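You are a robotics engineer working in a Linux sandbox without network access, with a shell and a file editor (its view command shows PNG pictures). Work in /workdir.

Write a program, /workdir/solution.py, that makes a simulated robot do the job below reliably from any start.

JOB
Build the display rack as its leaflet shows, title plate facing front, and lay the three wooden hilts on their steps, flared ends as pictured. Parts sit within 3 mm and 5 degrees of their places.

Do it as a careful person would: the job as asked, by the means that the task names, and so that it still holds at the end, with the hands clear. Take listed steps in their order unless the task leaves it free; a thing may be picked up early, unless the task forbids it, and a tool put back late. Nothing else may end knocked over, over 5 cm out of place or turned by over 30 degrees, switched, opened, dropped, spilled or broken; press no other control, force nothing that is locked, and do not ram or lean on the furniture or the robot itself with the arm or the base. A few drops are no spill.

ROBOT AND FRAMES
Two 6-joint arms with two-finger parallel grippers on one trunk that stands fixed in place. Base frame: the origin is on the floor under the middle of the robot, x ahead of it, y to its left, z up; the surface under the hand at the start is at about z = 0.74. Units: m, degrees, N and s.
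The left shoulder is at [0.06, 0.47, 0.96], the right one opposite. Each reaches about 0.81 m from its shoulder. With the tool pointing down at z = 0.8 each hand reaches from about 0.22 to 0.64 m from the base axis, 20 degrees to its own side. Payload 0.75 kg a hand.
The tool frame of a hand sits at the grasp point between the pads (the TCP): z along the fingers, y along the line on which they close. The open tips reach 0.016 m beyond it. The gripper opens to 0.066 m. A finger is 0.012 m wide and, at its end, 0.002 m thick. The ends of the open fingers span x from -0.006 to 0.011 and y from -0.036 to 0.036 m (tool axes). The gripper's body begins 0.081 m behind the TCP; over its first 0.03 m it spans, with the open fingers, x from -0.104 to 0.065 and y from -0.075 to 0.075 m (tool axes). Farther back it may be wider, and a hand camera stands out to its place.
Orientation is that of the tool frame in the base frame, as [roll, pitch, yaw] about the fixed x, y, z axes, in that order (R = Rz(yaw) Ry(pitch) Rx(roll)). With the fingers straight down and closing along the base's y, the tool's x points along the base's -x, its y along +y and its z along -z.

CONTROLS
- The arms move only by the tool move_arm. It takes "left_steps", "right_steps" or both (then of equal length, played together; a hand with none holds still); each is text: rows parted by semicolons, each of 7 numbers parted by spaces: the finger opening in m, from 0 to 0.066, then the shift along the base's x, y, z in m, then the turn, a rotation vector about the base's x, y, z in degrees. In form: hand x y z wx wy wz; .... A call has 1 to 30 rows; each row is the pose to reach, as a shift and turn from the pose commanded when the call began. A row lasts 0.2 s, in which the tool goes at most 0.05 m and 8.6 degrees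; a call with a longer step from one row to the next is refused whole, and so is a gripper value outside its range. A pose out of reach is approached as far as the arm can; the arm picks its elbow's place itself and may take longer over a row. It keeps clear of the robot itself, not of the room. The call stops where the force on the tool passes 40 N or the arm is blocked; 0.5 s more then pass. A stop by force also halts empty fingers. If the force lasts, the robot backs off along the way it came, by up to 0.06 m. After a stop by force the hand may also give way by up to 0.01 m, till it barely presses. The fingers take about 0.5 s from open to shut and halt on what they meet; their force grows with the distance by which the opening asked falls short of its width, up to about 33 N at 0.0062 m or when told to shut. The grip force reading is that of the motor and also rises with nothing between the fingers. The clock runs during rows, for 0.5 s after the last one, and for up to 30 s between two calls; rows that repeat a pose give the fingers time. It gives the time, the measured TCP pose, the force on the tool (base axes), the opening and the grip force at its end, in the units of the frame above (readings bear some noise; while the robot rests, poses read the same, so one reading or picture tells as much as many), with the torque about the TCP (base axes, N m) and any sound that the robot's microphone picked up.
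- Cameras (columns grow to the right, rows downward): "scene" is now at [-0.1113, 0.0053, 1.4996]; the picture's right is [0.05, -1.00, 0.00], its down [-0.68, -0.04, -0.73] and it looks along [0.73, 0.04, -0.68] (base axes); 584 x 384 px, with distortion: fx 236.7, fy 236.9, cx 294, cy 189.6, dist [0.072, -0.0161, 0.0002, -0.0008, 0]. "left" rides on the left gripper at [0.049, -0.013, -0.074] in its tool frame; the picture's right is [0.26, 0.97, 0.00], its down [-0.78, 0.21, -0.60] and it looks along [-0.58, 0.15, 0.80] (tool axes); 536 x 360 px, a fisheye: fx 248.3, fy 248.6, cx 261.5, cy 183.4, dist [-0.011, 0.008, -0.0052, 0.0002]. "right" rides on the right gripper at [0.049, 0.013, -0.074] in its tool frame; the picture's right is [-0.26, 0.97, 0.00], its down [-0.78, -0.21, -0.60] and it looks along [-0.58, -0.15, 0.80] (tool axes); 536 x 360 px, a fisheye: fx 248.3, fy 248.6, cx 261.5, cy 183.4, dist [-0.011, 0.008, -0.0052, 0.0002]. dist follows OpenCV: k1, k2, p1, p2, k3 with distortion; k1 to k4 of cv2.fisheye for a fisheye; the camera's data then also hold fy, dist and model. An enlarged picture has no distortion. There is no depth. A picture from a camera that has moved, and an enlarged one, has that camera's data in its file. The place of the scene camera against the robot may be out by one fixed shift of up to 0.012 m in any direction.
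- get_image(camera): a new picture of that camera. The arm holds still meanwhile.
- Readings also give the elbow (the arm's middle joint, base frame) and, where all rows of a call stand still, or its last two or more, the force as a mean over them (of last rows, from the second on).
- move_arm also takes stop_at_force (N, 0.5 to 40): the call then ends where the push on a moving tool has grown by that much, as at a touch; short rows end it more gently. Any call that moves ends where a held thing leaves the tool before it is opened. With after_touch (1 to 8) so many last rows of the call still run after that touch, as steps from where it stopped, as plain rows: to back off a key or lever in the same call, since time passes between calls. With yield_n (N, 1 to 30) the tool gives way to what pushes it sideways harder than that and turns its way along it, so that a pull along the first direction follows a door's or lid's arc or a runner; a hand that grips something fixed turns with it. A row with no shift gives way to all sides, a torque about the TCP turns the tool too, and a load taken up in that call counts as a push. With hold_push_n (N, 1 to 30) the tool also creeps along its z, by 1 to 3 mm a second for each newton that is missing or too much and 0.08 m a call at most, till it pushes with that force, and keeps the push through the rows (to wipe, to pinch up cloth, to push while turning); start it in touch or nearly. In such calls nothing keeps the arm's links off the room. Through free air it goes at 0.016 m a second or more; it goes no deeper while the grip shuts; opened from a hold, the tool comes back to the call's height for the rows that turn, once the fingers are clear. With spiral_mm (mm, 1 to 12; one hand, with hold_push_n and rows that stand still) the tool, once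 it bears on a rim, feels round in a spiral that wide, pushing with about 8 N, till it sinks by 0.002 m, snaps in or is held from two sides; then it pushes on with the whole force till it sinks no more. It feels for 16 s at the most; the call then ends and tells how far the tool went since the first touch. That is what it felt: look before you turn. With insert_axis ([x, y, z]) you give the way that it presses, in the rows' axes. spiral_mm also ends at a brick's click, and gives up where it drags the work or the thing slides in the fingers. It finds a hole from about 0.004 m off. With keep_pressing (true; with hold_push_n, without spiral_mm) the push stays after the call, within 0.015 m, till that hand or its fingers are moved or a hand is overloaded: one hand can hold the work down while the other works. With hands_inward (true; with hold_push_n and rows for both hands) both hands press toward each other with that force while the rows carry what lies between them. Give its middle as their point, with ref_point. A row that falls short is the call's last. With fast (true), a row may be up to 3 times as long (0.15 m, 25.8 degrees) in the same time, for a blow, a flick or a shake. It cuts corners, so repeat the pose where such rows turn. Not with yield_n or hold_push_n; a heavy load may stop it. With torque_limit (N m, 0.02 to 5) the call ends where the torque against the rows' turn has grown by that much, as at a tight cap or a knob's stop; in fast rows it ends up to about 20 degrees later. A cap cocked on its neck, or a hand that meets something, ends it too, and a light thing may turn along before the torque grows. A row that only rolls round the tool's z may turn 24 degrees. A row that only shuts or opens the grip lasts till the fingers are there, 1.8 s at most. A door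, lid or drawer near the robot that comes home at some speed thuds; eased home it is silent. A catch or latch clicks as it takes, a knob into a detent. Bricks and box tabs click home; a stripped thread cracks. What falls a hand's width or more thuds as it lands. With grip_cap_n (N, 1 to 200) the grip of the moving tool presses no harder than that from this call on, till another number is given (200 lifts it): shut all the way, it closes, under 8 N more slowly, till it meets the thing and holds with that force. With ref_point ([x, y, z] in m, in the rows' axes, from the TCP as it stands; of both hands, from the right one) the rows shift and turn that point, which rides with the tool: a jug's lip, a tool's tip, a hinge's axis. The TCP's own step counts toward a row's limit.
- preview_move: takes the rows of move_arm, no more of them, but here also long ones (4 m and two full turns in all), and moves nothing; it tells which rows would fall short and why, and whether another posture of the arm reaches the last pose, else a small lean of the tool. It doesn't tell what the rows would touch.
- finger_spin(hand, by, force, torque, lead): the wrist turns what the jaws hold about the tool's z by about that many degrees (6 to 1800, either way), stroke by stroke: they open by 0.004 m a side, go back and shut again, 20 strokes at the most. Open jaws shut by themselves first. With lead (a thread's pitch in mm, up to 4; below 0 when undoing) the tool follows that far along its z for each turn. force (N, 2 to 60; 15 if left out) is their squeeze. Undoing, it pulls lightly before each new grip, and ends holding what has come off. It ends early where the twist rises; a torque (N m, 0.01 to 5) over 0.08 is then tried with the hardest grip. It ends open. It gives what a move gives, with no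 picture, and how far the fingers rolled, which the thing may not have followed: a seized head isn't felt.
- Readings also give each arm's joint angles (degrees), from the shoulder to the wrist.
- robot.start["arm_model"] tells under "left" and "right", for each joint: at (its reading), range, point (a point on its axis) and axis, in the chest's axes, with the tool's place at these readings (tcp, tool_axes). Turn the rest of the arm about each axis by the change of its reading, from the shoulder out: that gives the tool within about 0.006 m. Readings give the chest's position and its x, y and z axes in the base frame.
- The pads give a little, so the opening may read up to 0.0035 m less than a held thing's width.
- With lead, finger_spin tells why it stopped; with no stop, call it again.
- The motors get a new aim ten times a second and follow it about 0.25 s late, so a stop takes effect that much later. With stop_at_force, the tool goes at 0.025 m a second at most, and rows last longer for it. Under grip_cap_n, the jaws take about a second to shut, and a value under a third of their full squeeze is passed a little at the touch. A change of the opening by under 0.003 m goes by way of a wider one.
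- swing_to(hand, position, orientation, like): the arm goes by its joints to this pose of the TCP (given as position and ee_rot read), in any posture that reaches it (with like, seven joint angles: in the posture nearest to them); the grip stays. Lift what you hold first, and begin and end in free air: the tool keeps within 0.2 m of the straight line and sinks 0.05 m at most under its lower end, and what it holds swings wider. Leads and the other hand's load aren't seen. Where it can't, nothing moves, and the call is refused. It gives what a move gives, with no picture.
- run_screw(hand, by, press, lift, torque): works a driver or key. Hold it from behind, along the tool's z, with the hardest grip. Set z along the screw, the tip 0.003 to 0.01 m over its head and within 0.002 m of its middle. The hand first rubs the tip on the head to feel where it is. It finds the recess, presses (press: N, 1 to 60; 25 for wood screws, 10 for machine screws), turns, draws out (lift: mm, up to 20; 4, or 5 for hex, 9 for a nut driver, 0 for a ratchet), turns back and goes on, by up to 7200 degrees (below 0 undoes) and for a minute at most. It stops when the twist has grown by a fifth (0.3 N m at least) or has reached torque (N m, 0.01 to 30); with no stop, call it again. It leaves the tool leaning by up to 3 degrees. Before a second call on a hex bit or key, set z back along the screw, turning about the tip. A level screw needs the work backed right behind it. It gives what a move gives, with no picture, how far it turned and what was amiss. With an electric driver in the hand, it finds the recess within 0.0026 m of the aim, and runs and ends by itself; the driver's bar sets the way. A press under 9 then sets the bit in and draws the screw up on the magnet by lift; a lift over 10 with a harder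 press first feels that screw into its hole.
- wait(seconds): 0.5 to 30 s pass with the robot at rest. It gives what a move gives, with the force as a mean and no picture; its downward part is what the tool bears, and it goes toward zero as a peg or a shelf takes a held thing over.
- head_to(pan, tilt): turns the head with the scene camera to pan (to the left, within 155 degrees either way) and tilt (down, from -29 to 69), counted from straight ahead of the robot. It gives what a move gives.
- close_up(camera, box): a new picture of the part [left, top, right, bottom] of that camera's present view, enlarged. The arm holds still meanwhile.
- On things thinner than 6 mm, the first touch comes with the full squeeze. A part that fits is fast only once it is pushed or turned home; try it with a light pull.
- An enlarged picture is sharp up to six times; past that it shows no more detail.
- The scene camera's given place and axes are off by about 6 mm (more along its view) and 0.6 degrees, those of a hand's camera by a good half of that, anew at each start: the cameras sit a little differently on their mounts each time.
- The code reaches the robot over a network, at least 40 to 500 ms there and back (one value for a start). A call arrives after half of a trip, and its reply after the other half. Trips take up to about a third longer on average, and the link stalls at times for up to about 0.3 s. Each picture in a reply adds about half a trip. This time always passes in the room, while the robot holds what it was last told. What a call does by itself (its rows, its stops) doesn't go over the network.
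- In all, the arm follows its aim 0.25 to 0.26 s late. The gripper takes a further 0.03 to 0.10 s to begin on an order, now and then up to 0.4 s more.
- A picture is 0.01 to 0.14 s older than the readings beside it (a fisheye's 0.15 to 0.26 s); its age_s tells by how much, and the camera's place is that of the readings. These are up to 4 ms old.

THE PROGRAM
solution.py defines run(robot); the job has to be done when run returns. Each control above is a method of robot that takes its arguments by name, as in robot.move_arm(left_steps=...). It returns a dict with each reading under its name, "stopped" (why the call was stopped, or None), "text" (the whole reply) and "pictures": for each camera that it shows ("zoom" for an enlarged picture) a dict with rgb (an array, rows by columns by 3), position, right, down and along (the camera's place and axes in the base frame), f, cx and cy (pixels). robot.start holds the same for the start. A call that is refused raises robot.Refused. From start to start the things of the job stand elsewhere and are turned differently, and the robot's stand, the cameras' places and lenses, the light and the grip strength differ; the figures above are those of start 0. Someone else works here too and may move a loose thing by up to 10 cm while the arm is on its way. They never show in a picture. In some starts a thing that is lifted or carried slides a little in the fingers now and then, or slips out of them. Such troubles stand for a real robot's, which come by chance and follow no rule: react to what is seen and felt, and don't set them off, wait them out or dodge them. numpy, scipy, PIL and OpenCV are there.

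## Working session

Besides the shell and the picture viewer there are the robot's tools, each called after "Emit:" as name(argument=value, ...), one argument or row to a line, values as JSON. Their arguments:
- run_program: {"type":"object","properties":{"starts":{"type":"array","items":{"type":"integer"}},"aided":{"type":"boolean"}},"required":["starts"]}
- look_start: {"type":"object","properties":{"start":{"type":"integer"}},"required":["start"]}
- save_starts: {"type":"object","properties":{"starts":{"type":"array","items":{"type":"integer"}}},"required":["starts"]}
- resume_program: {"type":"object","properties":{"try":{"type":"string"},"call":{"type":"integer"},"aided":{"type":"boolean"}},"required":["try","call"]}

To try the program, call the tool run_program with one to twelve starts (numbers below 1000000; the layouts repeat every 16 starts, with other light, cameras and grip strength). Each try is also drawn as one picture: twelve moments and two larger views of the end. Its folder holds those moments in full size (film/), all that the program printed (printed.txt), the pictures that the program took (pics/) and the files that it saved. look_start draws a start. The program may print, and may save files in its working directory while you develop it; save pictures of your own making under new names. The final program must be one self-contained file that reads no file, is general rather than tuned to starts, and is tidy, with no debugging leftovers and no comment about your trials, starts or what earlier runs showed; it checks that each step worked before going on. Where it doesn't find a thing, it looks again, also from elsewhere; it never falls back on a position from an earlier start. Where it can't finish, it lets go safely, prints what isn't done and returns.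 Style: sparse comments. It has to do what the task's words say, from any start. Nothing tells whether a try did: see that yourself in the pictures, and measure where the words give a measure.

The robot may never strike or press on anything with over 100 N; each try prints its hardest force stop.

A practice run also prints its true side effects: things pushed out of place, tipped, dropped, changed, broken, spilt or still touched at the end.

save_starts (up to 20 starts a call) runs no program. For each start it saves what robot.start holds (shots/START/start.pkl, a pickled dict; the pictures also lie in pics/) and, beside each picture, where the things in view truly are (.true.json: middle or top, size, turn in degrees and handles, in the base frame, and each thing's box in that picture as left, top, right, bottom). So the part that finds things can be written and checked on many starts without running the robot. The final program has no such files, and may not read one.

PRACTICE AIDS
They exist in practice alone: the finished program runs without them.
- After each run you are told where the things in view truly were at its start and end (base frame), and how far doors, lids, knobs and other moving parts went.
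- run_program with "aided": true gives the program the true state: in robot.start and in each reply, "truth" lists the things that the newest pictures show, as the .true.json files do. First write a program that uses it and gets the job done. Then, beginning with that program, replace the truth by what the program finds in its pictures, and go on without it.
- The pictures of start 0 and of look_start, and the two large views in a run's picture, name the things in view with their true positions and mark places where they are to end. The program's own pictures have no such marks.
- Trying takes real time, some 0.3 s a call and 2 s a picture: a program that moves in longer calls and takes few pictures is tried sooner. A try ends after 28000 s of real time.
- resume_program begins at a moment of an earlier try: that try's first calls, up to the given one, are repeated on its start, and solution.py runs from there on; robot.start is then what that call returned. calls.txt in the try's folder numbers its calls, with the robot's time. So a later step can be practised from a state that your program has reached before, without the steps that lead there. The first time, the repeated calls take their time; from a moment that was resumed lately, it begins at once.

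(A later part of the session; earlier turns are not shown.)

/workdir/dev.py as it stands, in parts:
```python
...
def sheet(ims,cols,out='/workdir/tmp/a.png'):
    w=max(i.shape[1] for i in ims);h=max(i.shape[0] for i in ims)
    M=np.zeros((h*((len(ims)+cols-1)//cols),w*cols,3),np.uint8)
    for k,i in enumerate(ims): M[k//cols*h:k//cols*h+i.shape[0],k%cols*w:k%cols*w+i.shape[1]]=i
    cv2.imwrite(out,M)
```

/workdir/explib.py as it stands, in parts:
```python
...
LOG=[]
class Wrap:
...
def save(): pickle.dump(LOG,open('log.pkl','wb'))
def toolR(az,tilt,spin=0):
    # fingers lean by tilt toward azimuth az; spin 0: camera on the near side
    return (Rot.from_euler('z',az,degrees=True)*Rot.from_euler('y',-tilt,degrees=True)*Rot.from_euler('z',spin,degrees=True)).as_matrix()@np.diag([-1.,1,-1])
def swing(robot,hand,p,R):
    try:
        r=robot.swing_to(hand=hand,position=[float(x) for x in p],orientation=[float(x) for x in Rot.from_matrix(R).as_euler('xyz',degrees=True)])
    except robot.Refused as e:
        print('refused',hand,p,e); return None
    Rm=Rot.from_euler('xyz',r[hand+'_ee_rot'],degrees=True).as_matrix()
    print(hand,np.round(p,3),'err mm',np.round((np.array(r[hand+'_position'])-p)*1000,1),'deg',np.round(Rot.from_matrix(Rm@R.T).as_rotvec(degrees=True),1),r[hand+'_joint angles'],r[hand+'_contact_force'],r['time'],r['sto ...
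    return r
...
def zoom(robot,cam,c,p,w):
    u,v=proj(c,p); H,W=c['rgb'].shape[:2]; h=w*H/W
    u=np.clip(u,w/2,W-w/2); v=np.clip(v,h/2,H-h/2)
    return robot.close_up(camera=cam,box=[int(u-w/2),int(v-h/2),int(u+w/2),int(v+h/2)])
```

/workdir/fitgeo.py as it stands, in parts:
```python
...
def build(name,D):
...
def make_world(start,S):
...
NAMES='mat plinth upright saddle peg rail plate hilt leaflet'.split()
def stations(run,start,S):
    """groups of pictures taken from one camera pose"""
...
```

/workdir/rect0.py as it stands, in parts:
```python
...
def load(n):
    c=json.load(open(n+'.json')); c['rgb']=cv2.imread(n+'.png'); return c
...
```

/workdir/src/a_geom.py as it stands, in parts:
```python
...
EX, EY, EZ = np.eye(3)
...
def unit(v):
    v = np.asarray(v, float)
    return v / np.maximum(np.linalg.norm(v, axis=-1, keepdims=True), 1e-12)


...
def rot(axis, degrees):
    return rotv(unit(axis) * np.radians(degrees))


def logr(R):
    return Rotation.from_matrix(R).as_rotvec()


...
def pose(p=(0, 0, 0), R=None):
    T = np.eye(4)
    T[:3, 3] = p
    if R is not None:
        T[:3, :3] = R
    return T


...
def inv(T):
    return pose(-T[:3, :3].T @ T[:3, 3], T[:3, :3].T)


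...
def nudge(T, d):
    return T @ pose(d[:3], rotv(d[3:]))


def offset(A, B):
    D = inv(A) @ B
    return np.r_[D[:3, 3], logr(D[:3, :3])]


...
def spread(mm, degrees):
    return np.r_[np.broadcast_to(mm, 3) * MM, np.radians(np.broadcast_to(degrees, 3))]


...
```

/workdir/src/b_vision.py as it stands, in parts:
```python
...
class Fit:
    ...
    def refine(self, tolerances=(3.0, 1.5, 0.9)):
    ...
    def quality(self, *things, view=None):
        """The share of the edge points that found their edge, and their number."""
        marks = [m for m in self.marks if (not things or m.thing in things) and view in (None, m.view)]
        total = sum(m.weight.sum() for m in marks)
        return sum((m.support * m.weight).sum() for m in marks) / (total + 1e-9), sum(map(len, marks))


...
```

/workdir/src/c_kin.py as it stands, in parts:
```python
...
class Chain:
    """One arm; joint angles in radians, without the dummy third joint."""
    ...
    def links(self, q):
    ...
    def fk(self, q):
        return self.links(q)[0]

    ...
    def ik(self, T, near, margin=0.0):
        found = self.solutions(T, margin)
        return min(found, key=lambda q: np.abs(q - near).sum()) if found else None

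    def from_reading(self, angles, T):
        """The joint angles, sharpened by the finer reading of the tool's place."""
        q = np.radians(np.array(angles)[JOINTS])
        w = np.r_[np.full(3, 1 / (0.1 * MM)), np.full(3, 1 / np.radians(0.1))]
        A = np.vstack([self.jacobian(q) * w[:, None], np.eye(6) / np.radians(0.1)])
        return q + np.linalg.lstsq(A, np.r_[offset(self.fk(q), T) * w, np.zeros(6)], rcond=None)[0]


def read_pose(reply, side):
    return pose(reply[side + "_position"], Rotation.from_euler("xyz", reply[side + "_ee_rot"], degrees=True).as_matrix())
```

View /workdir/tmp/a.png

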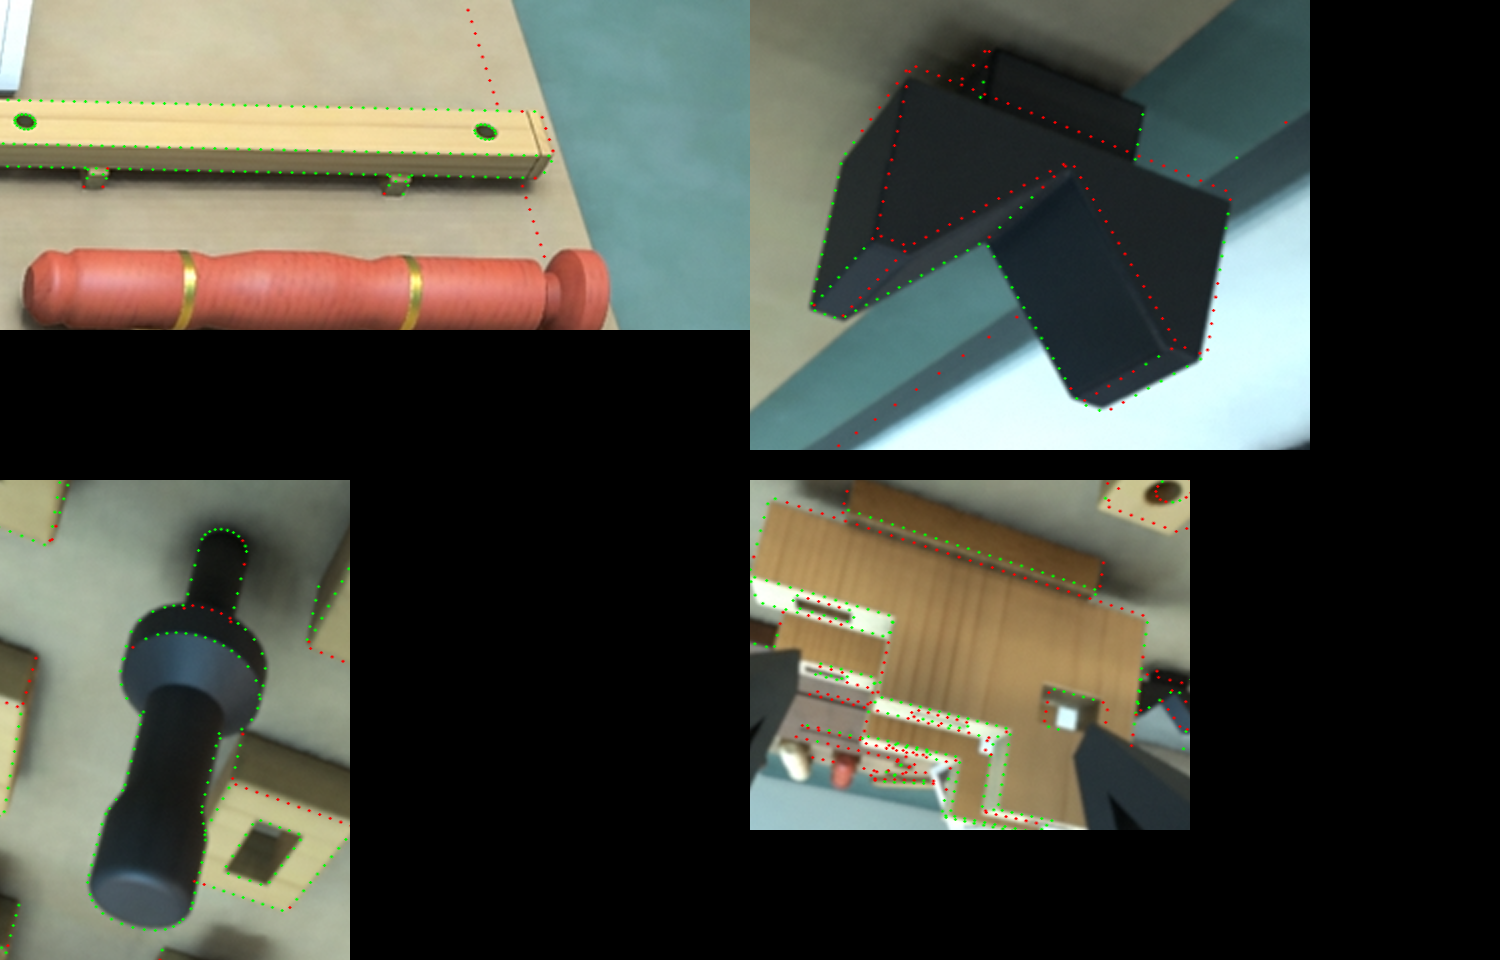

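```bash
cd /workdir; cat > errmodel.py <<'E'
from fitgeo import *
from scipy.optimize import least_squares
S={n:build(n,D) for n in NAMES}
cams=pickle.load(open('cams.pkl','rb'))
data={}
for run,start in (('runs/006_start0',0),('runs/006_start20',20)):
    th=make_world(start,S); look=[t for t in th if t.name not in('hilt','leaflet')]
    L=pickle.load(open(run+'/log.pkl','rb')); s=pickle.load(open('shots/0/start.pkl','rb'))
    ch={h:Chain(s['arm_model'][h],[0,0,0.96]) for h in ('left','right')}
    sts=[st for st in stations(run,start,S) if st['cam']!='scene']; i=0; seq={'left':[],'right':[]}
    for n,k,o in L:
        if n=='move_arm': last=o
        if n=='cmd':
            q=ch[k].from_reading(last[k+'_joint angles'],read_pose(last,k)); seq[k].append(dict(cmd=o,q=q,read=read_pose(last,k),F=last[k+'_contact_force'],M=last[k+'_torque']))
        if n=='get_image' and k['camera']!='scene':
            st=sts[i]; i+=1; st['frame'].T=cams[st['name']][0]; T0=st['frame'].T; res=[]
            for vs in ([st['views'][:1],st['views'][1:]] if len(st['views'])>1 else [])+[st['views']]:
                st['frame'].T=T0
                F=Fit(vs,look,th,[st['frame']]).refine((2,1,0.8)); res.append((st['frame'].T,F.cov,F.quality()))
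            if len(res)>1 and i%3==0:
                d=offset(res[0][0],res[1][0]); print(st['name'][-10:],'zoom-fish',d[:3]*1000,np.degrees(d[3:]),'sd',np.sqrt(np.diag(res[0][1]))[:3]*1000,np.sqrt(np.diag(res[1][1]))[:3]*1000,np.array(res[0][2]))
            seq[k['camera']][-1].update(cam=res[-1][0],cov=res[-1][1],camread=st['read'],qual=res[-1][2])
    data[start]=seq
pickle.dump(data,open('calib.pkl','wb'))
E
python3 errmodel.py
```

```text
s/018_left zoom-fish [-0.38 -0.23 -0.44] [-0.09 -0.05  0.19] sd [0.37 0.27 0.14] [0.42 0.46 0.17] [  0.66 669.  ]
s/059_left zoom-fish [-0.24 -0.4   0.21] [ 0.11 -0.06  0.02] sd [0.14 0.25 0.11] [0.14 0.13 0.09] [  0.74 944.  ]
s/102_left zoom-fish [-0.51 -0.43  0.18] [ 0.    0.05 -0.03] sd [0.2  0.32 0.17] [0.17 0.23 0.12] [  0.74 847.  ]
/116_right zoom-fish [-10.51   7.08 -12.64] [-0.12  4.82 -1.15] sd [0.62 0.99 0.4 ] [6.45 6.31 6.12] [  0.67 157.  ]
/126_right zoom-fish [1.73 0.35 1.18] [ 0.28 -0.49 -0.36] sd [0.54 0.7  0.33] [6.14 7.17 7.4 ] [  0.7 313. ]
/155_right zoom-fish [-1.26 -1.26  0.02] [-0.23  0.28  0.01] sd [0.3  0.27 0.13] [0.38 0.29 0.23] [  0.84 310.  ]
/161_right zoom-fish [-6.49  1.31  8.33] [0.87 1.09 0.55] sd [2.27 1.63 0.77] [7.12 7.03 7.54] [  0.45 200.  ]
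/190_right zoom-fish [-12.56   1.86  -7.94] [-0.6   3.47 -1.81] sd [0.93 1.09 0.58] [6.96 7.84 7.72] [  0.61 141.  ]
s/023_left zoom-fish [-1.41 -0.23  0.13] [0.04 0.17 0.21] sd [0.39 0.2  0.12] [0.27 0.18 0.1 ] [  0.74 527.  ]
s/064_left zoom-fish [-0.    0.48  0.65] [ 0.18 -0.08 -0.02] sd [0.35 0.3  0.23] [0.21 0.18 0.13] [  0.72 694.  ]
s/104_left zoom-fish [-0.17 -0.09  0.08] [ 0.09 -0.07  0.04] sd [0.27 0.25 0.1 ] [0.25 0.2  0.1 ] [  0.77 685.  ]
/117_right zoom-fish [ 0.99  0.68 -0.98] [ 0.15 -0.35 -0.09] sd [0.48 0.47 0.21] [0.75 0.69 0.26] [  0.73 267.  ]
/127_right zoom-fish [ 0.52 -1.5  -1.1 ] [-0.38 -0.28  0.05] sd [0.27 0.41 0.2 ] [0.89 0.67 0.33] [  0.74 388.  ]
/157_right zoom-fish [-0.72 -0.46 -0.42] [-0.    0.03  0.22] sd [0.22 0.65 0.15] [0.78 0.76 0.35] [  0.74 348.  ]
/167_right zoom-fish [1.03 1.01 0.02] [ 0.46 -0.46 -0.3 ] sd [0.23 0.25 0.14] [0.51 0.54 0.19] [  0.74 495.  ]
/195_right zoom-fish [-0.03  1.07  0.17] [ 0.32 -0.12  0.13] sd [0.3  0.23 0.09] [0.54 0.43 0.16] [  0.71 530.  ]
```

```bash
cd /workdir; cat > errfit.py <<'E'
from dev import *
from scipy.optimize import least_squares
data=pickle.load(open('calib.pkl','rb'))
s=pickle.load(open('shots/0/start.pkl','rb'))
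ch={h:Chain(s['arm_model'][h],[0,0,0.96]) for h in ('left','right')}
def grav(c,q):
    T,ax,pt=c.links(q); el,wr=pt[2],pt[3]
    ms=[(0.8,(pt[0]+el)/2+0.1*(el-pt[0]),1),(0.55,el*0.4+wr*0.6,2),(0.75,wr+T[:3,2]*0.08-T[:3,0]*0.01,5)]
    return np.array([sum(np.cross(p-pt[j],[0,0,-9.81*m])@ax[j] for m,p,l in ms if l>=j) for j in range(6)])
for start,seq in data.items():
  for h,sq in seq.items():
    c=ch[h]; prev=None; dirs=np.zeros(6)
    for e in sq:
        if prev is not None:
            d=e['q']-prev['q']; dirs=np.where(np.abs(d)>np.radians(0.15),np.sign(d),dirs)
        e['dir']=dirs; e['g']=grav(c,e['q']); prev=e
    E=[e for e in sq if 'cam' in e and np.sqrt(np.diag(e['cov']))[:3].max()<0.0008]
    M=inv(E[0]['read'])@E[0]['camread']
    def res(x,use,raw=False):
        out=[]
        for e in E:
            dq=x[0:6]+use[0]*x[6:12]*e['g']+use[1]*x[12:18]*e['dir']+use[2]*x[30:36]*np.tanh(e['g']/0.02)
            T=nudge(pose(c.shoulder),x[18:24])@pose(-c.shoulder)@c.fk(e['q']+dq)@nudge(M,x[24:30])
            r=offset(T,e['cam'])
            out.append(r if raw else np.linalg.cholesky(np.linalg.inv(e['cov']+np.diag(spread(0.1,0.02)**2))).T@r)
        if raw: return np.array(out)
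        return np.r_[np.concatenate(out),x[:6]/0.05,x[6:12]/0.03,x[12:18]/0.01,x[18:24]/spread(2,0.2),x[24:30]/spread(3,0.4),x[30:36]/0.01]
    print(start,h,len(E),'M',M[:3,3]*1000)
    for use in ((0,0,0),(1,0,0),(1,1,0),(1,0,1)):
        r=least_squares(res,np.zeros(36),args=(use,),x_scale=0.01); x=r.x; R=res(x,use,True)
        print('  ',use,'chi',round(2*r.cost/len(E)/6,1),'rms',R[:,:3].std(0)*1000,np.degrees(R[:,3:].std(0)))
        if use[0]: print('      off',np.degrees(x[:6]),'flex',np.degrees(x[6:12]),'dir',np.degrees(x[12:18]+x[30:36]),'base',x[18:21]*1000,np.degrees(x[21:24]),'mount',x[24:27]*1000,np.degrees(x[27:30]))
print(M)
for e in data[0]['left'][4:22]: print(np.degrees(e['cmd']-e['q']),np.degrees(e['q']-data[0]['left'][4]['q']),e['F'])
E
python3 errfit.py
```

```text
0 left 22 M [ 48.22 -11.84 -74.29]
   (0, 0, 0) chi 5.7 rms [0.49 0.57 0.31] [0.09 0.1  0.08]
   (1, 0, 0) chi 5.5 rms [0.48 0.56 0.28] [0.09 0.1  0.08]
      off [-0.43 -0.42 -0.83  1.53 -1.27  1.13] flex [-0.   -0.01  0.16 -0.04 -0.09 -0.07] dir [ 0. -0.  0.  0. -0. -0.] base [-5.77  2.24 -0.11] [-0.32  0.75  0.  ] mount [-1.8  -0.77 -6.9 ] [-0.05 -0.05 -0.03]
   (1, 1, 0) chi 5.2 rms [0.45 0.55 0.28] [0.09 0.09 0.08]
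      off [-0.42 -0.5  -0.75  1.53 -1.25  1.15] flex [-0.    0.    0.15 -0.09 -0.2  -0.41] dir [ 0.02 -0.01 -0.01 -0.01 -0.02  0.02] base [-5.4   2.15 -0.4 ] [-0.32  0.74  0.  ] mount [-1.8  -0.62 -7.13] [-0.05 -0.05 -0.03]
   (1, 0, 1) chi 5.4 rms [0.49 0.56 0.28] [0.09 0.09 0.07]
      off [-0.43 -0.42 -0.81  1.52 -1.3   1.14] flex [ 0.   -0.01  0.16 -0.82 -0.19  0.85] dir [-0.   -0.02 -0.03  0.07  0.05 -0.03] base [-5.84  2.26 -0.11] [-0.31  0.77  0.  ] mount [-1.8  -0.78 -6.86] [-0.06 -0.06 -0.03]
0 right 20 M [ 48.02  11.95 -73.97]
   (0, 0, 0) chi 298373.8 rms [118.68  62.82  57.72] [12.43 25.61 31.84]
   (1, 0, 0) chi 250744.1 rms [130.17  79.34  48.14] [15.17 21.53 32.3 ]
      off [-10.88  -8.13 -41.27  16.61 126.39  31.74] flex [   0.     -1.48   -6.84  142.69 -146.54 1161.71] dir [-0.  0.  0. -0. -0.  0.] base [ 516.61  183.48 -674.22] [ -7.88 -43.63  -0.05] mount [  13.73   73.22 -246.19] [-15.29  -1.18  -0.39]
   (1, 1, 0) chi 158058.2 rms [88.63 44.48 46.97] [11.02 20.45 26.98]
      off [  11.29   11.36 -288.86  -55.88  109.12  -29.32] flex [  0.    -3.51  73.35 107.76  99.61 816.78] dir [ -1.99  -0.17   3.07  12.8    2.09 -24.41] base [  597.79   454.3  -1141.82] [ 28.91 -25.18   0.06] mount [  29.08  331.2  -616.56] [-6.64  4.64  2.16]
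   (1, 0, 1) chi 252257.9 rms [102.16  60.2   38.33] [13.88 21.4  31.23]
      off [-14.64 120.19  -3.78  22.94  -4.98   4.53] flex [  -0.     -4.    -21.72  -82.45   40.79 -377.23] dir [ 0.    4.78 -0.11 38.85 -5.64 39.17] base [-269.97  230.72  103.16] [ -0.87 -45.48  -0.07] mount [  -2.72   25.13 -101.09] [-11.16  -1.23  -0.77]
20 left 22 M [ 48.27 -13.68 -74.32]
   (0, 0, 0) chi 4.6 rms [0.6  0.45 0.27] [0.08 0.1  0.09]
   (1, 0, 0) chi 4.2 rms [0.6  0.44 0.26] [0.07 0.11 0.08]
      off [-0.51 -0.45  0.01  1.54  1.14  0.24] flex [-0.    0.02 -0.    0.31  0.11 -0.68] dir [-0. -0. -0.  0. -0. -0.] base [ 4.01  1.31 -0.08] [-0.29  0.49  0.  ] mount [ 0.17 -2.68  8.07] [-0.34  0.01  0.  ]
   (1, 1, 0) chi 4.0 rms [0.59 0.43 0.25] [0.08 0.11 0.08]
      off [-0.53 -0.48 -0.13  1.54  1.15  0.23] flex [ 0.    0.02  0.05  0.29  0.03 -0.53] dir [ 0.01  0.    0.01 -0.01 -0.02 -0.  ] base [ 4.03  1.21 -0.16] [-0.3   0.49  0.  ] mount [ 0.17 -2.62  8.05] [-0.34  0.01  0.  ]
   (1, 0, 1) chi 4.2 rms [0.6  0.44 0.26] [0.07 0.1  0.08]
      off [-0.52 -0.44 -0.06  1.54  1.14  0.25] flex [ 0.    0.02  0.02  0.49  0.05 -0.81] dir [ 0.   -0.02 -0.   -0.03  0.01  0.  ] base [ 4.02  1.24 -0.12] [-0.3   0.48  0.  ] mount [ 0.16 -2.69  8.05] [-0.34  0.01 -0.  ]
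20 right 21 M [ 48.92  13.62 -73.52]
   (0, 0, 0) chi 3.0 rms [0.49 0.69 0.41] [0.15 0.1  0.06]
   (1, 0, 0) chi 2.7 rms [0.43 0.69 0.4 ] [0.15 0.09 0.05]
      off [ 0.42  0.37 -0.06 -1.35  1.64 -0.04] flex [-0.    0.   -0.09  0.54  0.1   0.65] dir [ 0. -0.  0.  0.  0. -0.] base [4.67 1.15 0.84] [-0.03 -0.12  0.  ] mount [-0.94  0.88  9.76] [-0.04  0.08  0.07]
   (1, 1, 0) chi 2.7 rms [0.44 0.68 0.4 ] [0.15 0.09 0.05]
      off [ 0.41  0.37  0.06 -1.35  1.64 -0.05] flex [-0.    0.   -0.14  0.54  0.25  0.62] dir [ 0.01  0.01  0.   -0.    0.02 -0.  ] base [4.65 1.19 0.81] [-0.01 -0.13  0.  ] mount [-0.94  0.84  9.79] [-0.03  0.08  0.07]
   (1, 0, 1) chi 2.5 rms [0.42 0.68 0.42] [0.15 0.1  0.05]
      off [ 0.44  0.31 -0.01 -1.32  1.66 -0.02] flex [ 0.    0.   -0.11 -0.11 -0.14 -0.59] dir [ 0.    0.01 -0.    0.08  0.02  0.04] base [4.88 1.11 0.77] [-0.05 -0.09  0.  ] mount [-0.94  0.93  9.7 ] [-0.05  0.08  0.08]
[[-0.26 -0.78 -0.58  0.05]
 [ 0.97 -0.21 -0.15  0.01]
 [ 0.   -0.6   0.8  -0.07]
 [ 0.    0.    0.    1.  ]]
[ 0.04 -0.67 -0.16  0.12 -0.3  -0.72] [0. 0. 0. 0. 0. 0.] [3.6, -4.1, 0.7]
[-0.28 -0.35 -0.01  0.06  0.14 -0.22] [-0.47  0.92  1.03  1.03 -1.68 -0.38] [-0.1, -2.1, 2.7]
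[ 0.24 -0.39 -0.14 -0.02  0.1  -0.15] [ 0.01  0.89  1.23  0.92 -0.61 -0.38] [1.7, 1.8, 1.2]
[-0.33 -0.58 -0.62 -0.14 -0.01 -0.39] [-0.08  0.97  1.24 -0.07  0.06 -0.96] [-0.9, -0.1, -0.2]
[ 0.07 -0.71 -0.93  0.12 -0.21 -0.23] [ 0.23  0.43  0.93  0.94  0.16 -1.08] [0.3, 0.2, -4.2]
[-0.47 -0.11 -0.25 -0.05 -0.16  0.2 ] [-0.7   0.47  0.91  1.32  0.03 -0.17] [-1.0, 0.0, 0.9]
[ 0.21 -0.29 -0.08 -0.12  0.25 -0.45] [-0.48  0.38  1.37  0.47  0.47  0.04] [1.5, -0.9, 1.7]
[-0.12 -1.03 -0.73 -0.36 -0.21  0.2 ] [-0.47 -0.26 -0.57  0.05 -0.22 -0.48] [0.1, -0.3, -3.8]
[-0.31 -0.35 -0.01  0.39  0.09 -0.5 ] [-0.49 -0.29 -0.35  0.96 -0.5  -0.46] [0.7, -0.1, 2.9]
[ 0.84 -0.27 -0.06 -0.35  0.32  0.61] [-0.3   0.93  0.33  0.23  0.07 -0.38] [0.8, 0.2, 1.9]
[-0.43 -0.77 -0.4  -0.14 -0.1   0.26] [-0.54  0.95  0.31 -0.74  0.35  0.22] [-0.6, 0.3, 0.1]
[-0.02 -1.13 -0.72  0.32 -0.14 -0.38] [-0.66 -0.45 -0.18 -0.26  0.28 -0.47] [-0.6, 0.3, -4.1]
[ 0.45 -0.31 -0.44  0.07  0.12  0.34] [ 0.18  0.6  -0.23  1.14  0.89 -0.06] [-1.3, 2.5, 0.1]
[-0.27 -0.83 -0.1  -0.01 -0.19 -0.42] [ 0.19  0.43  0.21  0.64  0.37 -1.37] [2.4, -4.6, -0.1]
[ 0.5  -0.18 -0.42 -0.42 -0.2   0.65] [ 0.83  0.51  0.27  0.2  -0.43 -1.11] [-0.4, 2.3, 1.5]
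[-0.27 -0.63 -0.16 -0.36 -0.04 -0.04] [ 0.16  0.03  1.37 -0.89 -1.28 -1.5 ] [1.9, -5.0, 0.3]
[ 0.19 -0.15 -1.21  0.47  0.05 -0.02] [ 1.3   0.16  0.56 -0.17  1.01  0.73] [-1.5, 4.3, -1.5]
[-0.48  0.21 -1.69  0.48  0.22 -0.55] [-41.47  15.9   -9.42  28.71 -26.18 -61.61] [-4.1, 0.1, 0.4]
```

```bash
cd /workdir; cat src/a_geom.py src/c_kin.py explib.py > solution.py; cat >> solution.py <<'E'
def run(robot):
    robot=Wrap(robot); s=robot.start
    ch={h:Chain(s['arm_model'][h],[0,0,0.96]) for h in ('left','right')}
    cmd={}; home={'left':pose([0.5,0.3,0.95],toolR(0,30)),'right':pose([0.35,-0.4,0.9],toolR(0,0))}
    for h in ch:
        r=swing(robot,h,home[h][:3,3],home[h][:3,:3]); cmd[h]=ch[h].ik(home[h],np.radians([0,0,90,0,90,0]))
    def go(dq,n=1,tag=''):
        k={}
        for h in ch:
            T0=ch[h].fk(cmd[h]); cmd[h]=cmd[h]+np.radians(dq); T=ch[h].fk(cmd[h])
            row=np.r_[0.066,T[:3,3]-T0[:3,3],np.degrees(logr(T[:3,:3]@T0[:3,:3].T))]
            k[h+'_steps']=";".join([" ".join("%.6f"%x for x in row)]*n)
        r=robot.move_arm(**k); rec(r,tag)
    def rec(r,tag):
        for h in ch: LOG.append(('rec',h,(tag,r['time'],cmd[h].copy(),ch[h].from_reading(r[h+'_joint angles'],read_pose(r,h)),r[h+'_contact_force'])))
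    for i in range(3): rec(robot.wait(seconds=1),'w')
    for d,n in ((0.15,12),(-0.15,16),(0.15,14)):
        for i in range(n): go(np.full(6,d),1,'s')
        for i in range(2): rec(robot.wait(seconds=1),'w')
    for d in (-2,1.2,0.3,0.1,-1.2,-0.1,-0.3,3):
        go(np.full(6,d),1,'b')
        for i in range(2): rec(robot.wait(seconds=0.5),'w')
    save()
E
```

```text
(no output)
```

Emit:
run_program(
  starts=[1],
)

```text
start 1: the program crashed; ended at 73 s after 75 calls; force stops 0; side effects: none; picture: runs/007_start1/film.png
truly, at the start (base frame, m): stepped upright middle [0.513, 0.225, 0.805], turned -90.0 degrees; stepped upright middle [0.513, 0.295, 0.805], turned -90.0 degrees; oak tie rail middle [0.615, -0.359, 0.759], turned -44.0 degrees; locking peg middle [0.66, 0.275, 0.782], turned -118.0 degrees; locking peg middle [0.614, 0.29, 0.782], turned -1.0 degrees; hilt saddle middle [0.351, 0.307, 0.767], turned 170.0 degrees; hilt saddle middle [0.307, 0.403, 0.767], turned 70.0 degrees; hilt saddle middle [0.449, 0.425, 0.767], turned -119.0 degrees; hilt saddle middle [0.654, 0.337, 0.767], turned 129.0 degrees; hilt saddle middle [0.302, 0.153, 0.767], turned 149.0 degrees; hilt saddle middle [0.532, 0.411, 0.767], turned -62.0 degrees; brass title plate middle [0.303, 0.01, 0.767], turned -90.0 degrees; cream wooden hilt middle [0.408, -0.3, 0.774], turned -90.0 degrees; red wooden hilt middle [0.483, -0.3, 0.774], turned -90.0 degrees; brown wooden hilt middle [0.333, -0.3, 0.774], turned -90.0 degrees; walnut plinth middle [0.455, 0.01, 0.761], turned -90.0 degrees
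truly, at the end (base frame, m): stepped upright middle [0.513, 0.225, 0.805], turned -90.0 degrees; stepped upright middle [0.513, 0.295, 0.805], turned -90.0 degrees; oak tie rail middle [0.615, -0.359, 0.759], turned -44.0 degrees; locking peg middle [0.66, 0.275, 0.782], turned -118.0 degrees; locking peg middle [0.614, 0.29, 0.782], turned -1.0 degrees; hilt saddle middle [0.351, 0.307, 0.767], turned 170.0 degrees; hilt saddle middle [0.307, 0.403, 0.767], turned 70.0 degrees; hilt saddle middle [0.449, 0.425, 0.767], turned -119.0 degrees; hilt saddle middle [0.654, 0.337, 0.767], turned 129.0 degrees; hilt saddle middle [0.302, 0.153, 0.767], turned 149.0 degrees; hilt saddle middle [0.532, 0.411, 0.767], turned -62.0 degrees; brass title plate middle [0.303, 0.01, 0.767], turned -90.0 degrees; cream wooden hilt middle [0.408, -0.3, 0.774], turned -90.0 degrees; red wooden hilt middle [0.483, -0.3, 0.774], turned -90.0 degrees; brown wooden hilt middle [0.333, -0.3, 0.774], turned -90.0 degrees; walnut plinth middle [0.455, 0.01, 0.761], turned -90.0 degrees
left [0.5  0.3  0.95] err mm [-3.  -2.4 -3.9] deg [ 0.1  0.7 -0.2] [27.0, 9.5, 0.0, 105.3, -20.0, 40.4, 39.2] [-0.4, -1.2, 2.4] 1.8 None
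right [ 0.35 -0.4   0.9 ] err mm [-1.5  1.1 -5.6] deg [-0.4  1.1  0. ] [13.9, -1.4, 0.0, 125.3, -0.1, 57.3, 13.9] [5.7, 2.5, -0.9] 4.1 None
Traceback (most recent call last):
  File "solution.py", line 375, in run
    go(np.full(6,d),1,'b')
    ~~^^^^^^^^^^^^^^^^^^^^
  File "solution.py", line 367, in go
    r=robot.move_arm(**k); rec(r,tag)
  File "solution.py", line 329, in f
    o=getattr(s.r,n)(**k); LOG.append((n,k,o)); return o
Refused: row 1 steps farther than a row can; nothing moved
```

```bash
cd /workdir; python3 -c "import matplotlib" ; cat > plot.py <<'E'
from dev import *
def plot(series,w=520,h=260,title=''):
    im=np.full((h,w,3),255,np.uint8); X=np.concatenate([s[0] for s in series]); Y=np.concatenate([s[1] for s in series])
    x0,x1,y0,y1=X.min(),X.max()+1e-9,Y.min(),Y.max()+1e-9
    for (x,y),c in zip(series,[(200,0,0),(0,0,220),(0,150,0),(0,0,0),(200,0,200)]):
        p=np.c_[35+(np.array(x)-x0)/(x1-x0)*(w-45),h-15-(np.array(y)-y0)/(y1-y0)*(h-30)].astype(np.int32)
        cv2.polylines(im,[p],False,c,1,cv2.LINE_AA)
        for q in p: cv2.circle(im,tuple(map(int,q)),2,c,-1)
    for t,p in (('%.2f'%y1,(0,18)),('%.2f'%y0,(0,h-15)),(title,(w//2,12))): cv2.putText(im,t,p,0,0.4,(0,0,0))
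    return im
E
python3 - <<'E'
from plot import *
L=pickle.load(open('runs/007_start1/log.pkl','rb'))
ims=[]
for j in range(6):
    ser=[]
    for h in ('left','right'):
        R=[o for n,k,o in L if n=='rec' and k==h]
        c=np.degrees([r[2][j] for r in R]); q=np.degrees([r[3][j] for r in R])
        if h=='left': ser.append((np.arange(len(c)),c-c[0]))
        ser.append((np.arange(len(c)),q-c[0]))
    ims.append(plot(ser,760,300,'joint %d'%j))
sheet(ims,2)
E
```

```text
Traceback (most recent call last):
  File "<string>", line 1, in <module>
    import matplotlib
ModuleNotFoundError: No module named 'matplotlib'
Traceback (most recent call last):
  File "<stdin>", line 2, in <module>
FileNotFoundError: [Errno 2] No such file or directory: 'runs/007_start1/log.pkl'
```

View /workdir/tmp/a.png

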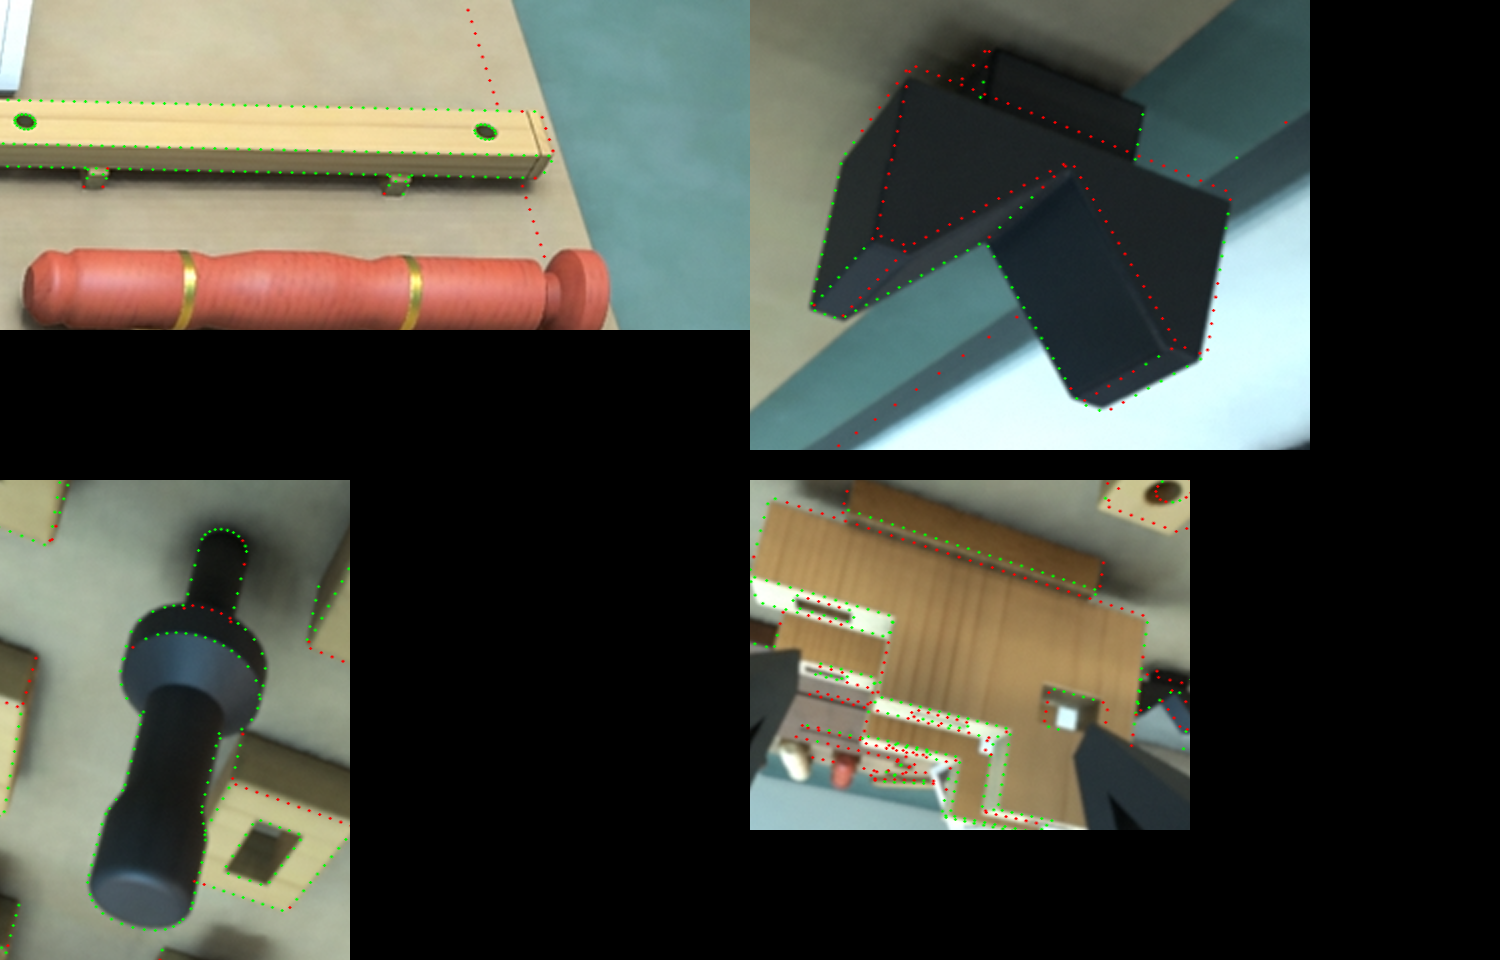

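```bash
cd /workdir; sed -i 's/-0.1,-0.3,3)/-0.1,-0.3,1.8)/' solution.py
```

```text
(no output)
```

Emit:
run_program(
  starts=[1],
)

```text
start 1: the program ran to its end; ended at 75 s after 77 calls; force stops 0; side effects: none; picture: runs/008_start1/film.png
truly, at the start (base frame, m): stepped upright middle [0.513, 0.225, 0.805], turned -90.0 degrees; stepped upright middle [0.513, 0.295, 0.805], turned -90.0 degrees; oak tie rail middle [0.615, -0.359, 0.759], turned -44.0 degrees; locking peg middle [0.66, 0.275, 0.782], turned -118.0 degrees; locking peg middle [0.614, 0.29, 0.782], turned -1.0 degrees; hilt saddle middle [0.351, 0.307, 0.767], turned 170.0 degrees; hilt saddle middle [0.307, 0.403, 0.767], turned 70.0 degrees; hilt saddle middle [0.449, 0.425, 0.767], turned -119.0 degrees; hilt saddle middle [0.654, 0.337, 0.767], turned 129.0 degrees; hilt saddle middle [0.302, 0.153, 0.767], turned 149.0 degrees; hilt saddle middle [0.532, 0.411, 0.767], turned -62.0 degrees; brass title plate middle [0.303, 0.01, 0.767], turned -90.0 degrees; cream wooden hilt middle [0.408, -0.3, 0.774], turned -90.0 degrees; red wooden hilt middle [0.483, -0.3, 0.774], turned -90.0 degrees; brown wooden hilt middle [0.333, -0.3, 0.774], turned -90.0 degrees; walnut plinth middle [0.455, 0.01, 0.761], turned -90.0 degrees
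truly, at the end (base frame, m): stepped upright middle [0.513, 0.225, 0.805], turned -90.0 degrees; stepped upright middle [0.513, 0.295, 0.805], turned -90.0 degrees; oak tie rail middle [0.615, -0.359, 0.759], turned -44.0 degrees; locking peg middle [0.66, 0.275, 0.782], turned -118.0 degrees; locking peg middle [0.614, 0.29, 0.782], turned -1.0 degrees; hilt saddle middle [0.351, 0.307, 0.767], turned 170.0 degrees; hilt saddle middle [0.307, 0.403, 0.767], turned 70.0 degrees; hilt saddle middle [0.449, 0.425, 0.767], turned -119.0 degrees; hilt saddle middle [0.654, 0.337, 0.767], turned 129.0 degrees; hilt saddle middle [0.302, 0.153, 0.767], turned 149.0 degrees; hilt saddle middle [0.532, 0.411, 0.767], turned -62.0 degrees; brass title plate middle [0.303, 0.01, 0.767], turned -90.0 degrees; cream wooden hilt middle [0.408, -0.3, 0.774], turned -90.0 degrees; red wooden hilt middle [0.483, -0.3, 0.774], turned -90.0 degrees; brown wooden hilt middle [0.333, -0.3, 0.774], turned -90.0 degrees; walnut plinth middle [0.455, 0.01, 0.761], turned -90.0 degrees
left [0.5  0.3  0.95] err mm [-3.  -2.4 -3.9] deg [ 0.1  0.7 -0.2] [27.0, 9.5, 0.0, 105.3, -20.0, 40.4, 39.2] [-0.4, -1.2, 2.4] 1.8 None
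right [ 0.35 -0.4   0.9 ] err mm [-2.1  1.6 -5.7] deg [-0.3  1.  -0.1] [13.9, -1.5, 0.0, 125.5, 0.0, 57.2, 13.9] [5.7, 2.5, -0.9] 4.1 None
```

```bash
cd /workdir; python3 - <<'E'
from plot import *
L=pickle.load(open('runs/008_start1/log.pkl','rb'))
ims=[]
for j in range(6):
    ser=[]
    for h in ('left','right'):
        R=[o for n,k,o in L if n=='rec' and k==h]
        c=np.degrees([r[2][j] for r in R]); q=np.degrees([r[3][j] for r in R])
        if h=='left': ser.append((np.arange(len(c)),c-c[0]))
        ser.append((np.arange(len(c)),q-c[0]))
    ims.append(plot(ser,700,280,'joint %d'%j))
sheet(ims,2,'tmp/b.png')
E
```

```text
(no output)
```

View /workdir/tmp/b.png

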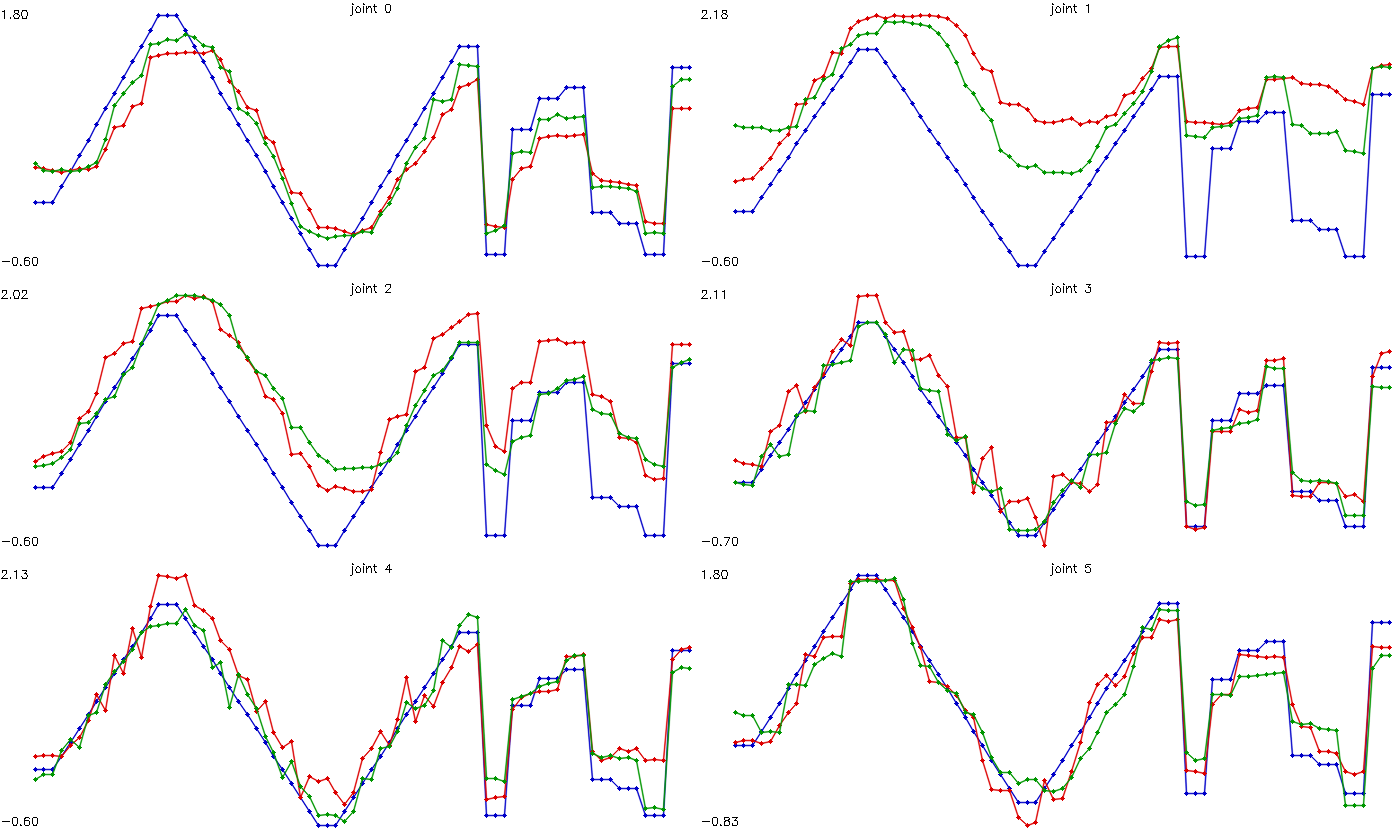

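```bash
cd /workdir; cat src/a_geom.py src/c_kin.py explib.py > solution.py; cat >> solution.py <<'E'
def run(robot):
    robot=Wrap(robot); s=robot.start
    try: body(robot)
    finally: save()
def body(robot):
    def grip(w,hs=('left','right')):
        r=robot.move_arm(**{h+'_steps':";".join(["%f 0 0 0 0 0 0"%w]*4) for h in hs}); print(w,r['left_grip_width'],r['right_grip_width'],r['left_finger_force'],r['right_finger_force'])
    swing(robot,'right',np.array([0.42,-0.33,1.05]),toolR(0,65))
    swing(robot,'left',np.array([0.42,0.33,1.05]),toolR(0,65))
    for w in (0.066,0.04,0.016,0.0):
        grip(w)
        for h in ('left','right'):
            robot.get_image(camera=h)
            robot.close_up(camera=h,box=[140,80,400,340])
    grip(0.03)
    # side-on views for the head camera
    swing(robot,'right',np.array([0.25,-0.55,1.05]),toolR(0,0))
    p=np.array([0.36,0.05,1.05])
    cam=np.array([-0.11,0,1.5]); v=unit(p+[0,0.06,0]-cam); z=unit(-EY-v*(-EY@v))
    for a in (0,90,45):
        y=rot(z,a)@v; R=np.c_[np.cross(y,z),y,z]
        r=swing(robot,'left',p,R); robot.wait(seconds=1)
        c=robot.get_image(camera='scene')['pictures']['scene']
        zoom(robot,'scene',c,p-z*0.045,100)
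        zoom(robot,'scene',c,p-z*0.12,200)
    swing(robot,'left',np.array([0.4,0.03,1.0]),toolR(-90,50,180))
    swing(robot,'right',np.array([0.4,-0.12,1.0]),toolR(90,50,180))
    for d in (0.08,0.10,0.11,0.12,0.13,0.14,0.15):
        print(d,robot.preview_move(right_steps="0.03 0 %f 0 0 0 0"%d)['text'])
E
```

```text
(no output)
```

Emit:
run_program(
  starts=[1],
)

```text
start 1: the program ran to its end; ended at 32 s after 48 calls; force stops 0; side effects: none; picture: runs/009_start1/film.png
truly, at the start (base frame, m): stepped upright middle [0.513, 0.225, 0.805], turned -90.0 degrees; stepped upright middle [0.513, 0.295, 0.805], turned -90.0 degrees; oak tie rail middle [0.615, -0.359, 0.759], turned -44.0 degrees; locking peg middle [0.66, 0.275, 0.782], turned -118.0 degrees; locking peg middle [0.614, 0.29, 0.782], turned -1.0 degrees; hilt saddle middle [0.351, 0.307, 0.767], turned 170.0 degrees; hilt saddle middle [0.307, 0.403, 0.767], turned 70.0 degrees; hilt saddle middle [0.449, 0.425, 0.767], turned -119.0 degrees; hilt saddle middle [0.654, 0.337, 0.767], turned 129.0 degrees; hilt saddle middle [0.302, 0.153, 0.767], turned 149.0 degrees; hilt saddle middle [0.532, 0.411, 0.767], turned -62.0 degrees; brass title plate middle [0.303, 0.01, 0.767], turned -90.0 degrees; cream wooden hilt middle [0.408, -0.3, 0.774], turned -90.0 degrees; red wooden hilt middle [0.483, -0.3, 0.774], turned -90.0 degrees; brown wooden hilt middle [0.333, -0.3, 0.774], turned -90.0 degrees; walnut plinth middle [0.455, 0.01, 0.761], turned -90.0 degrees
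truly, at the end (base frame, m): stepped upright middle [0.513, 0.225, 0.805], turned -90.0 degrees; stepped upright middle [0.513, 0.295, 0.805], turned -90.0 degrees; oak tie rail middle [0.615, -0.359, 0.759], turned -44.0 degrees; locking peg middle [0.66, 0.275, 0.782], turned -118.0 degrees; locking peg middle [0.614, 0.29, 0.782], turned -1.0 degrees; hilt saddle middle [0.351, 0.307, 0.767], turned 170.0 degrees; hilt saddle middle [0.307, 0.403, 0.767], turned 70.0 degrees; hilt saddle middle [0.449, 0.425, 0.767], turned -119.0 degrees; hilt saddle middle [0.654, 0.337, 0.767], turned 129.0 degrees; hilt saddle middle [0.302, 0.153, 0.767], turned 149.0 degrees; hilt saddle middle [0.532, 0.411, 0.767], turned -62.0 degrees; brass title plate middle [0.303, 0.01, 0.767], turned -90.0 degrees; cream wooden hilt middle [0.408, -0.3, 0.774], turned -90.0 degrees; red wooden hilt middle [0.483, -0.3, 0.774], turned -90.0 degrees; brown wooden hilt middle [0.333, -0.3, 0.774], turned -90.0 degrees; walnut plinth middle [0.455, 0.01, 0.761], turned -90.0 degrees
right [ 0.42 -0.33  1.05] err mm [-0.1  2.1 -7.3] deg [-0.5  1.   0.1] [38.3, -18.5, 0.0, 134.9, -81.9, 34.4, 98.8] [3.8, 4.9, 0.5] 2.6 None
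left [0.42 0.33 1.05] err mm [ 1.3  2.2 -7.4] deg [0.7 1.  0.5] [37.7, -18.6, 0.0, 134.9, -81.6, 34.4, 98.3] [5.2, -3.3, 1.5] 4.9 None
0.066 0.0658 0.0658 0.0 0.1
0.04 0.04 0.0403 0.3 0.0
0.016 0.0162 0.0161 0.1 0.1
0.0 0.0001 0.0 19.5 19.4
0.03 0.03 0.03 0.2 0.1
right [ 0.25 -0.55  1.05] err mm [-2.   1.3 -7.9] deg [ 0.3  1.5 -0. ] [-22.4, -28.5, 0.0, 120.5, -0.3, 89.5, -22.4] [-0.4, 1.2, -3.6] 16.4 None
left [0.36 0.05 1.05] err mm [  0.6   4.4 -10.8] deg [1.2 1.2 0.5] [38.6, 10.0, 0.0, 116.5, -65.7, -49.1, 92.2] [-4.4, 4.2, 0.6] 18.8 None
left [0.36 0.05 1.05] err mm [  0.5   3.3 -10.3] deg [1.  1.3 0.5] [38.7, 10.1, 0.0, 116.3, -65.6, -49.1, 2.2] [-1.5, 3.1, -1.0] 22.6 None
left [0.36 0.05 1.05] err mm [-0.2  2.6 -9.8] deg [1.  0.2 0.2] [38.7, 10.2, 0.0, 116.2, -65.6, -49.4, 46.2] [-3.4, 3.2, 0.8] 25.7 None
left [0.4  0.03 1.  ] err mm [ -0.5   4.7 -10.8] deg [0.9 1.4 0.6] [39.8, 20.6, 0.0, 88.9, -128.0, -48.0, -77.5] [-6.1, 5.8, -0.6] 29.9 None
right [ 0.4  -0.12  1.  ] err mm [ -3.1  -4.1 -10.5] deg [-1.3  0.9  0.4] [30.0, 11.4, 0.0, 102.4, 55.3, 53.3, 90.2] [-5.4, -4.4, 0.1] 32.1 None
0.08 every row is in reach
0.1 every row is in reach
0.11 every row is in reach
0.12 every row is in reach
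0.13 every row is in reach
0.14 every row is in reach
0.15 every row is in reach
```

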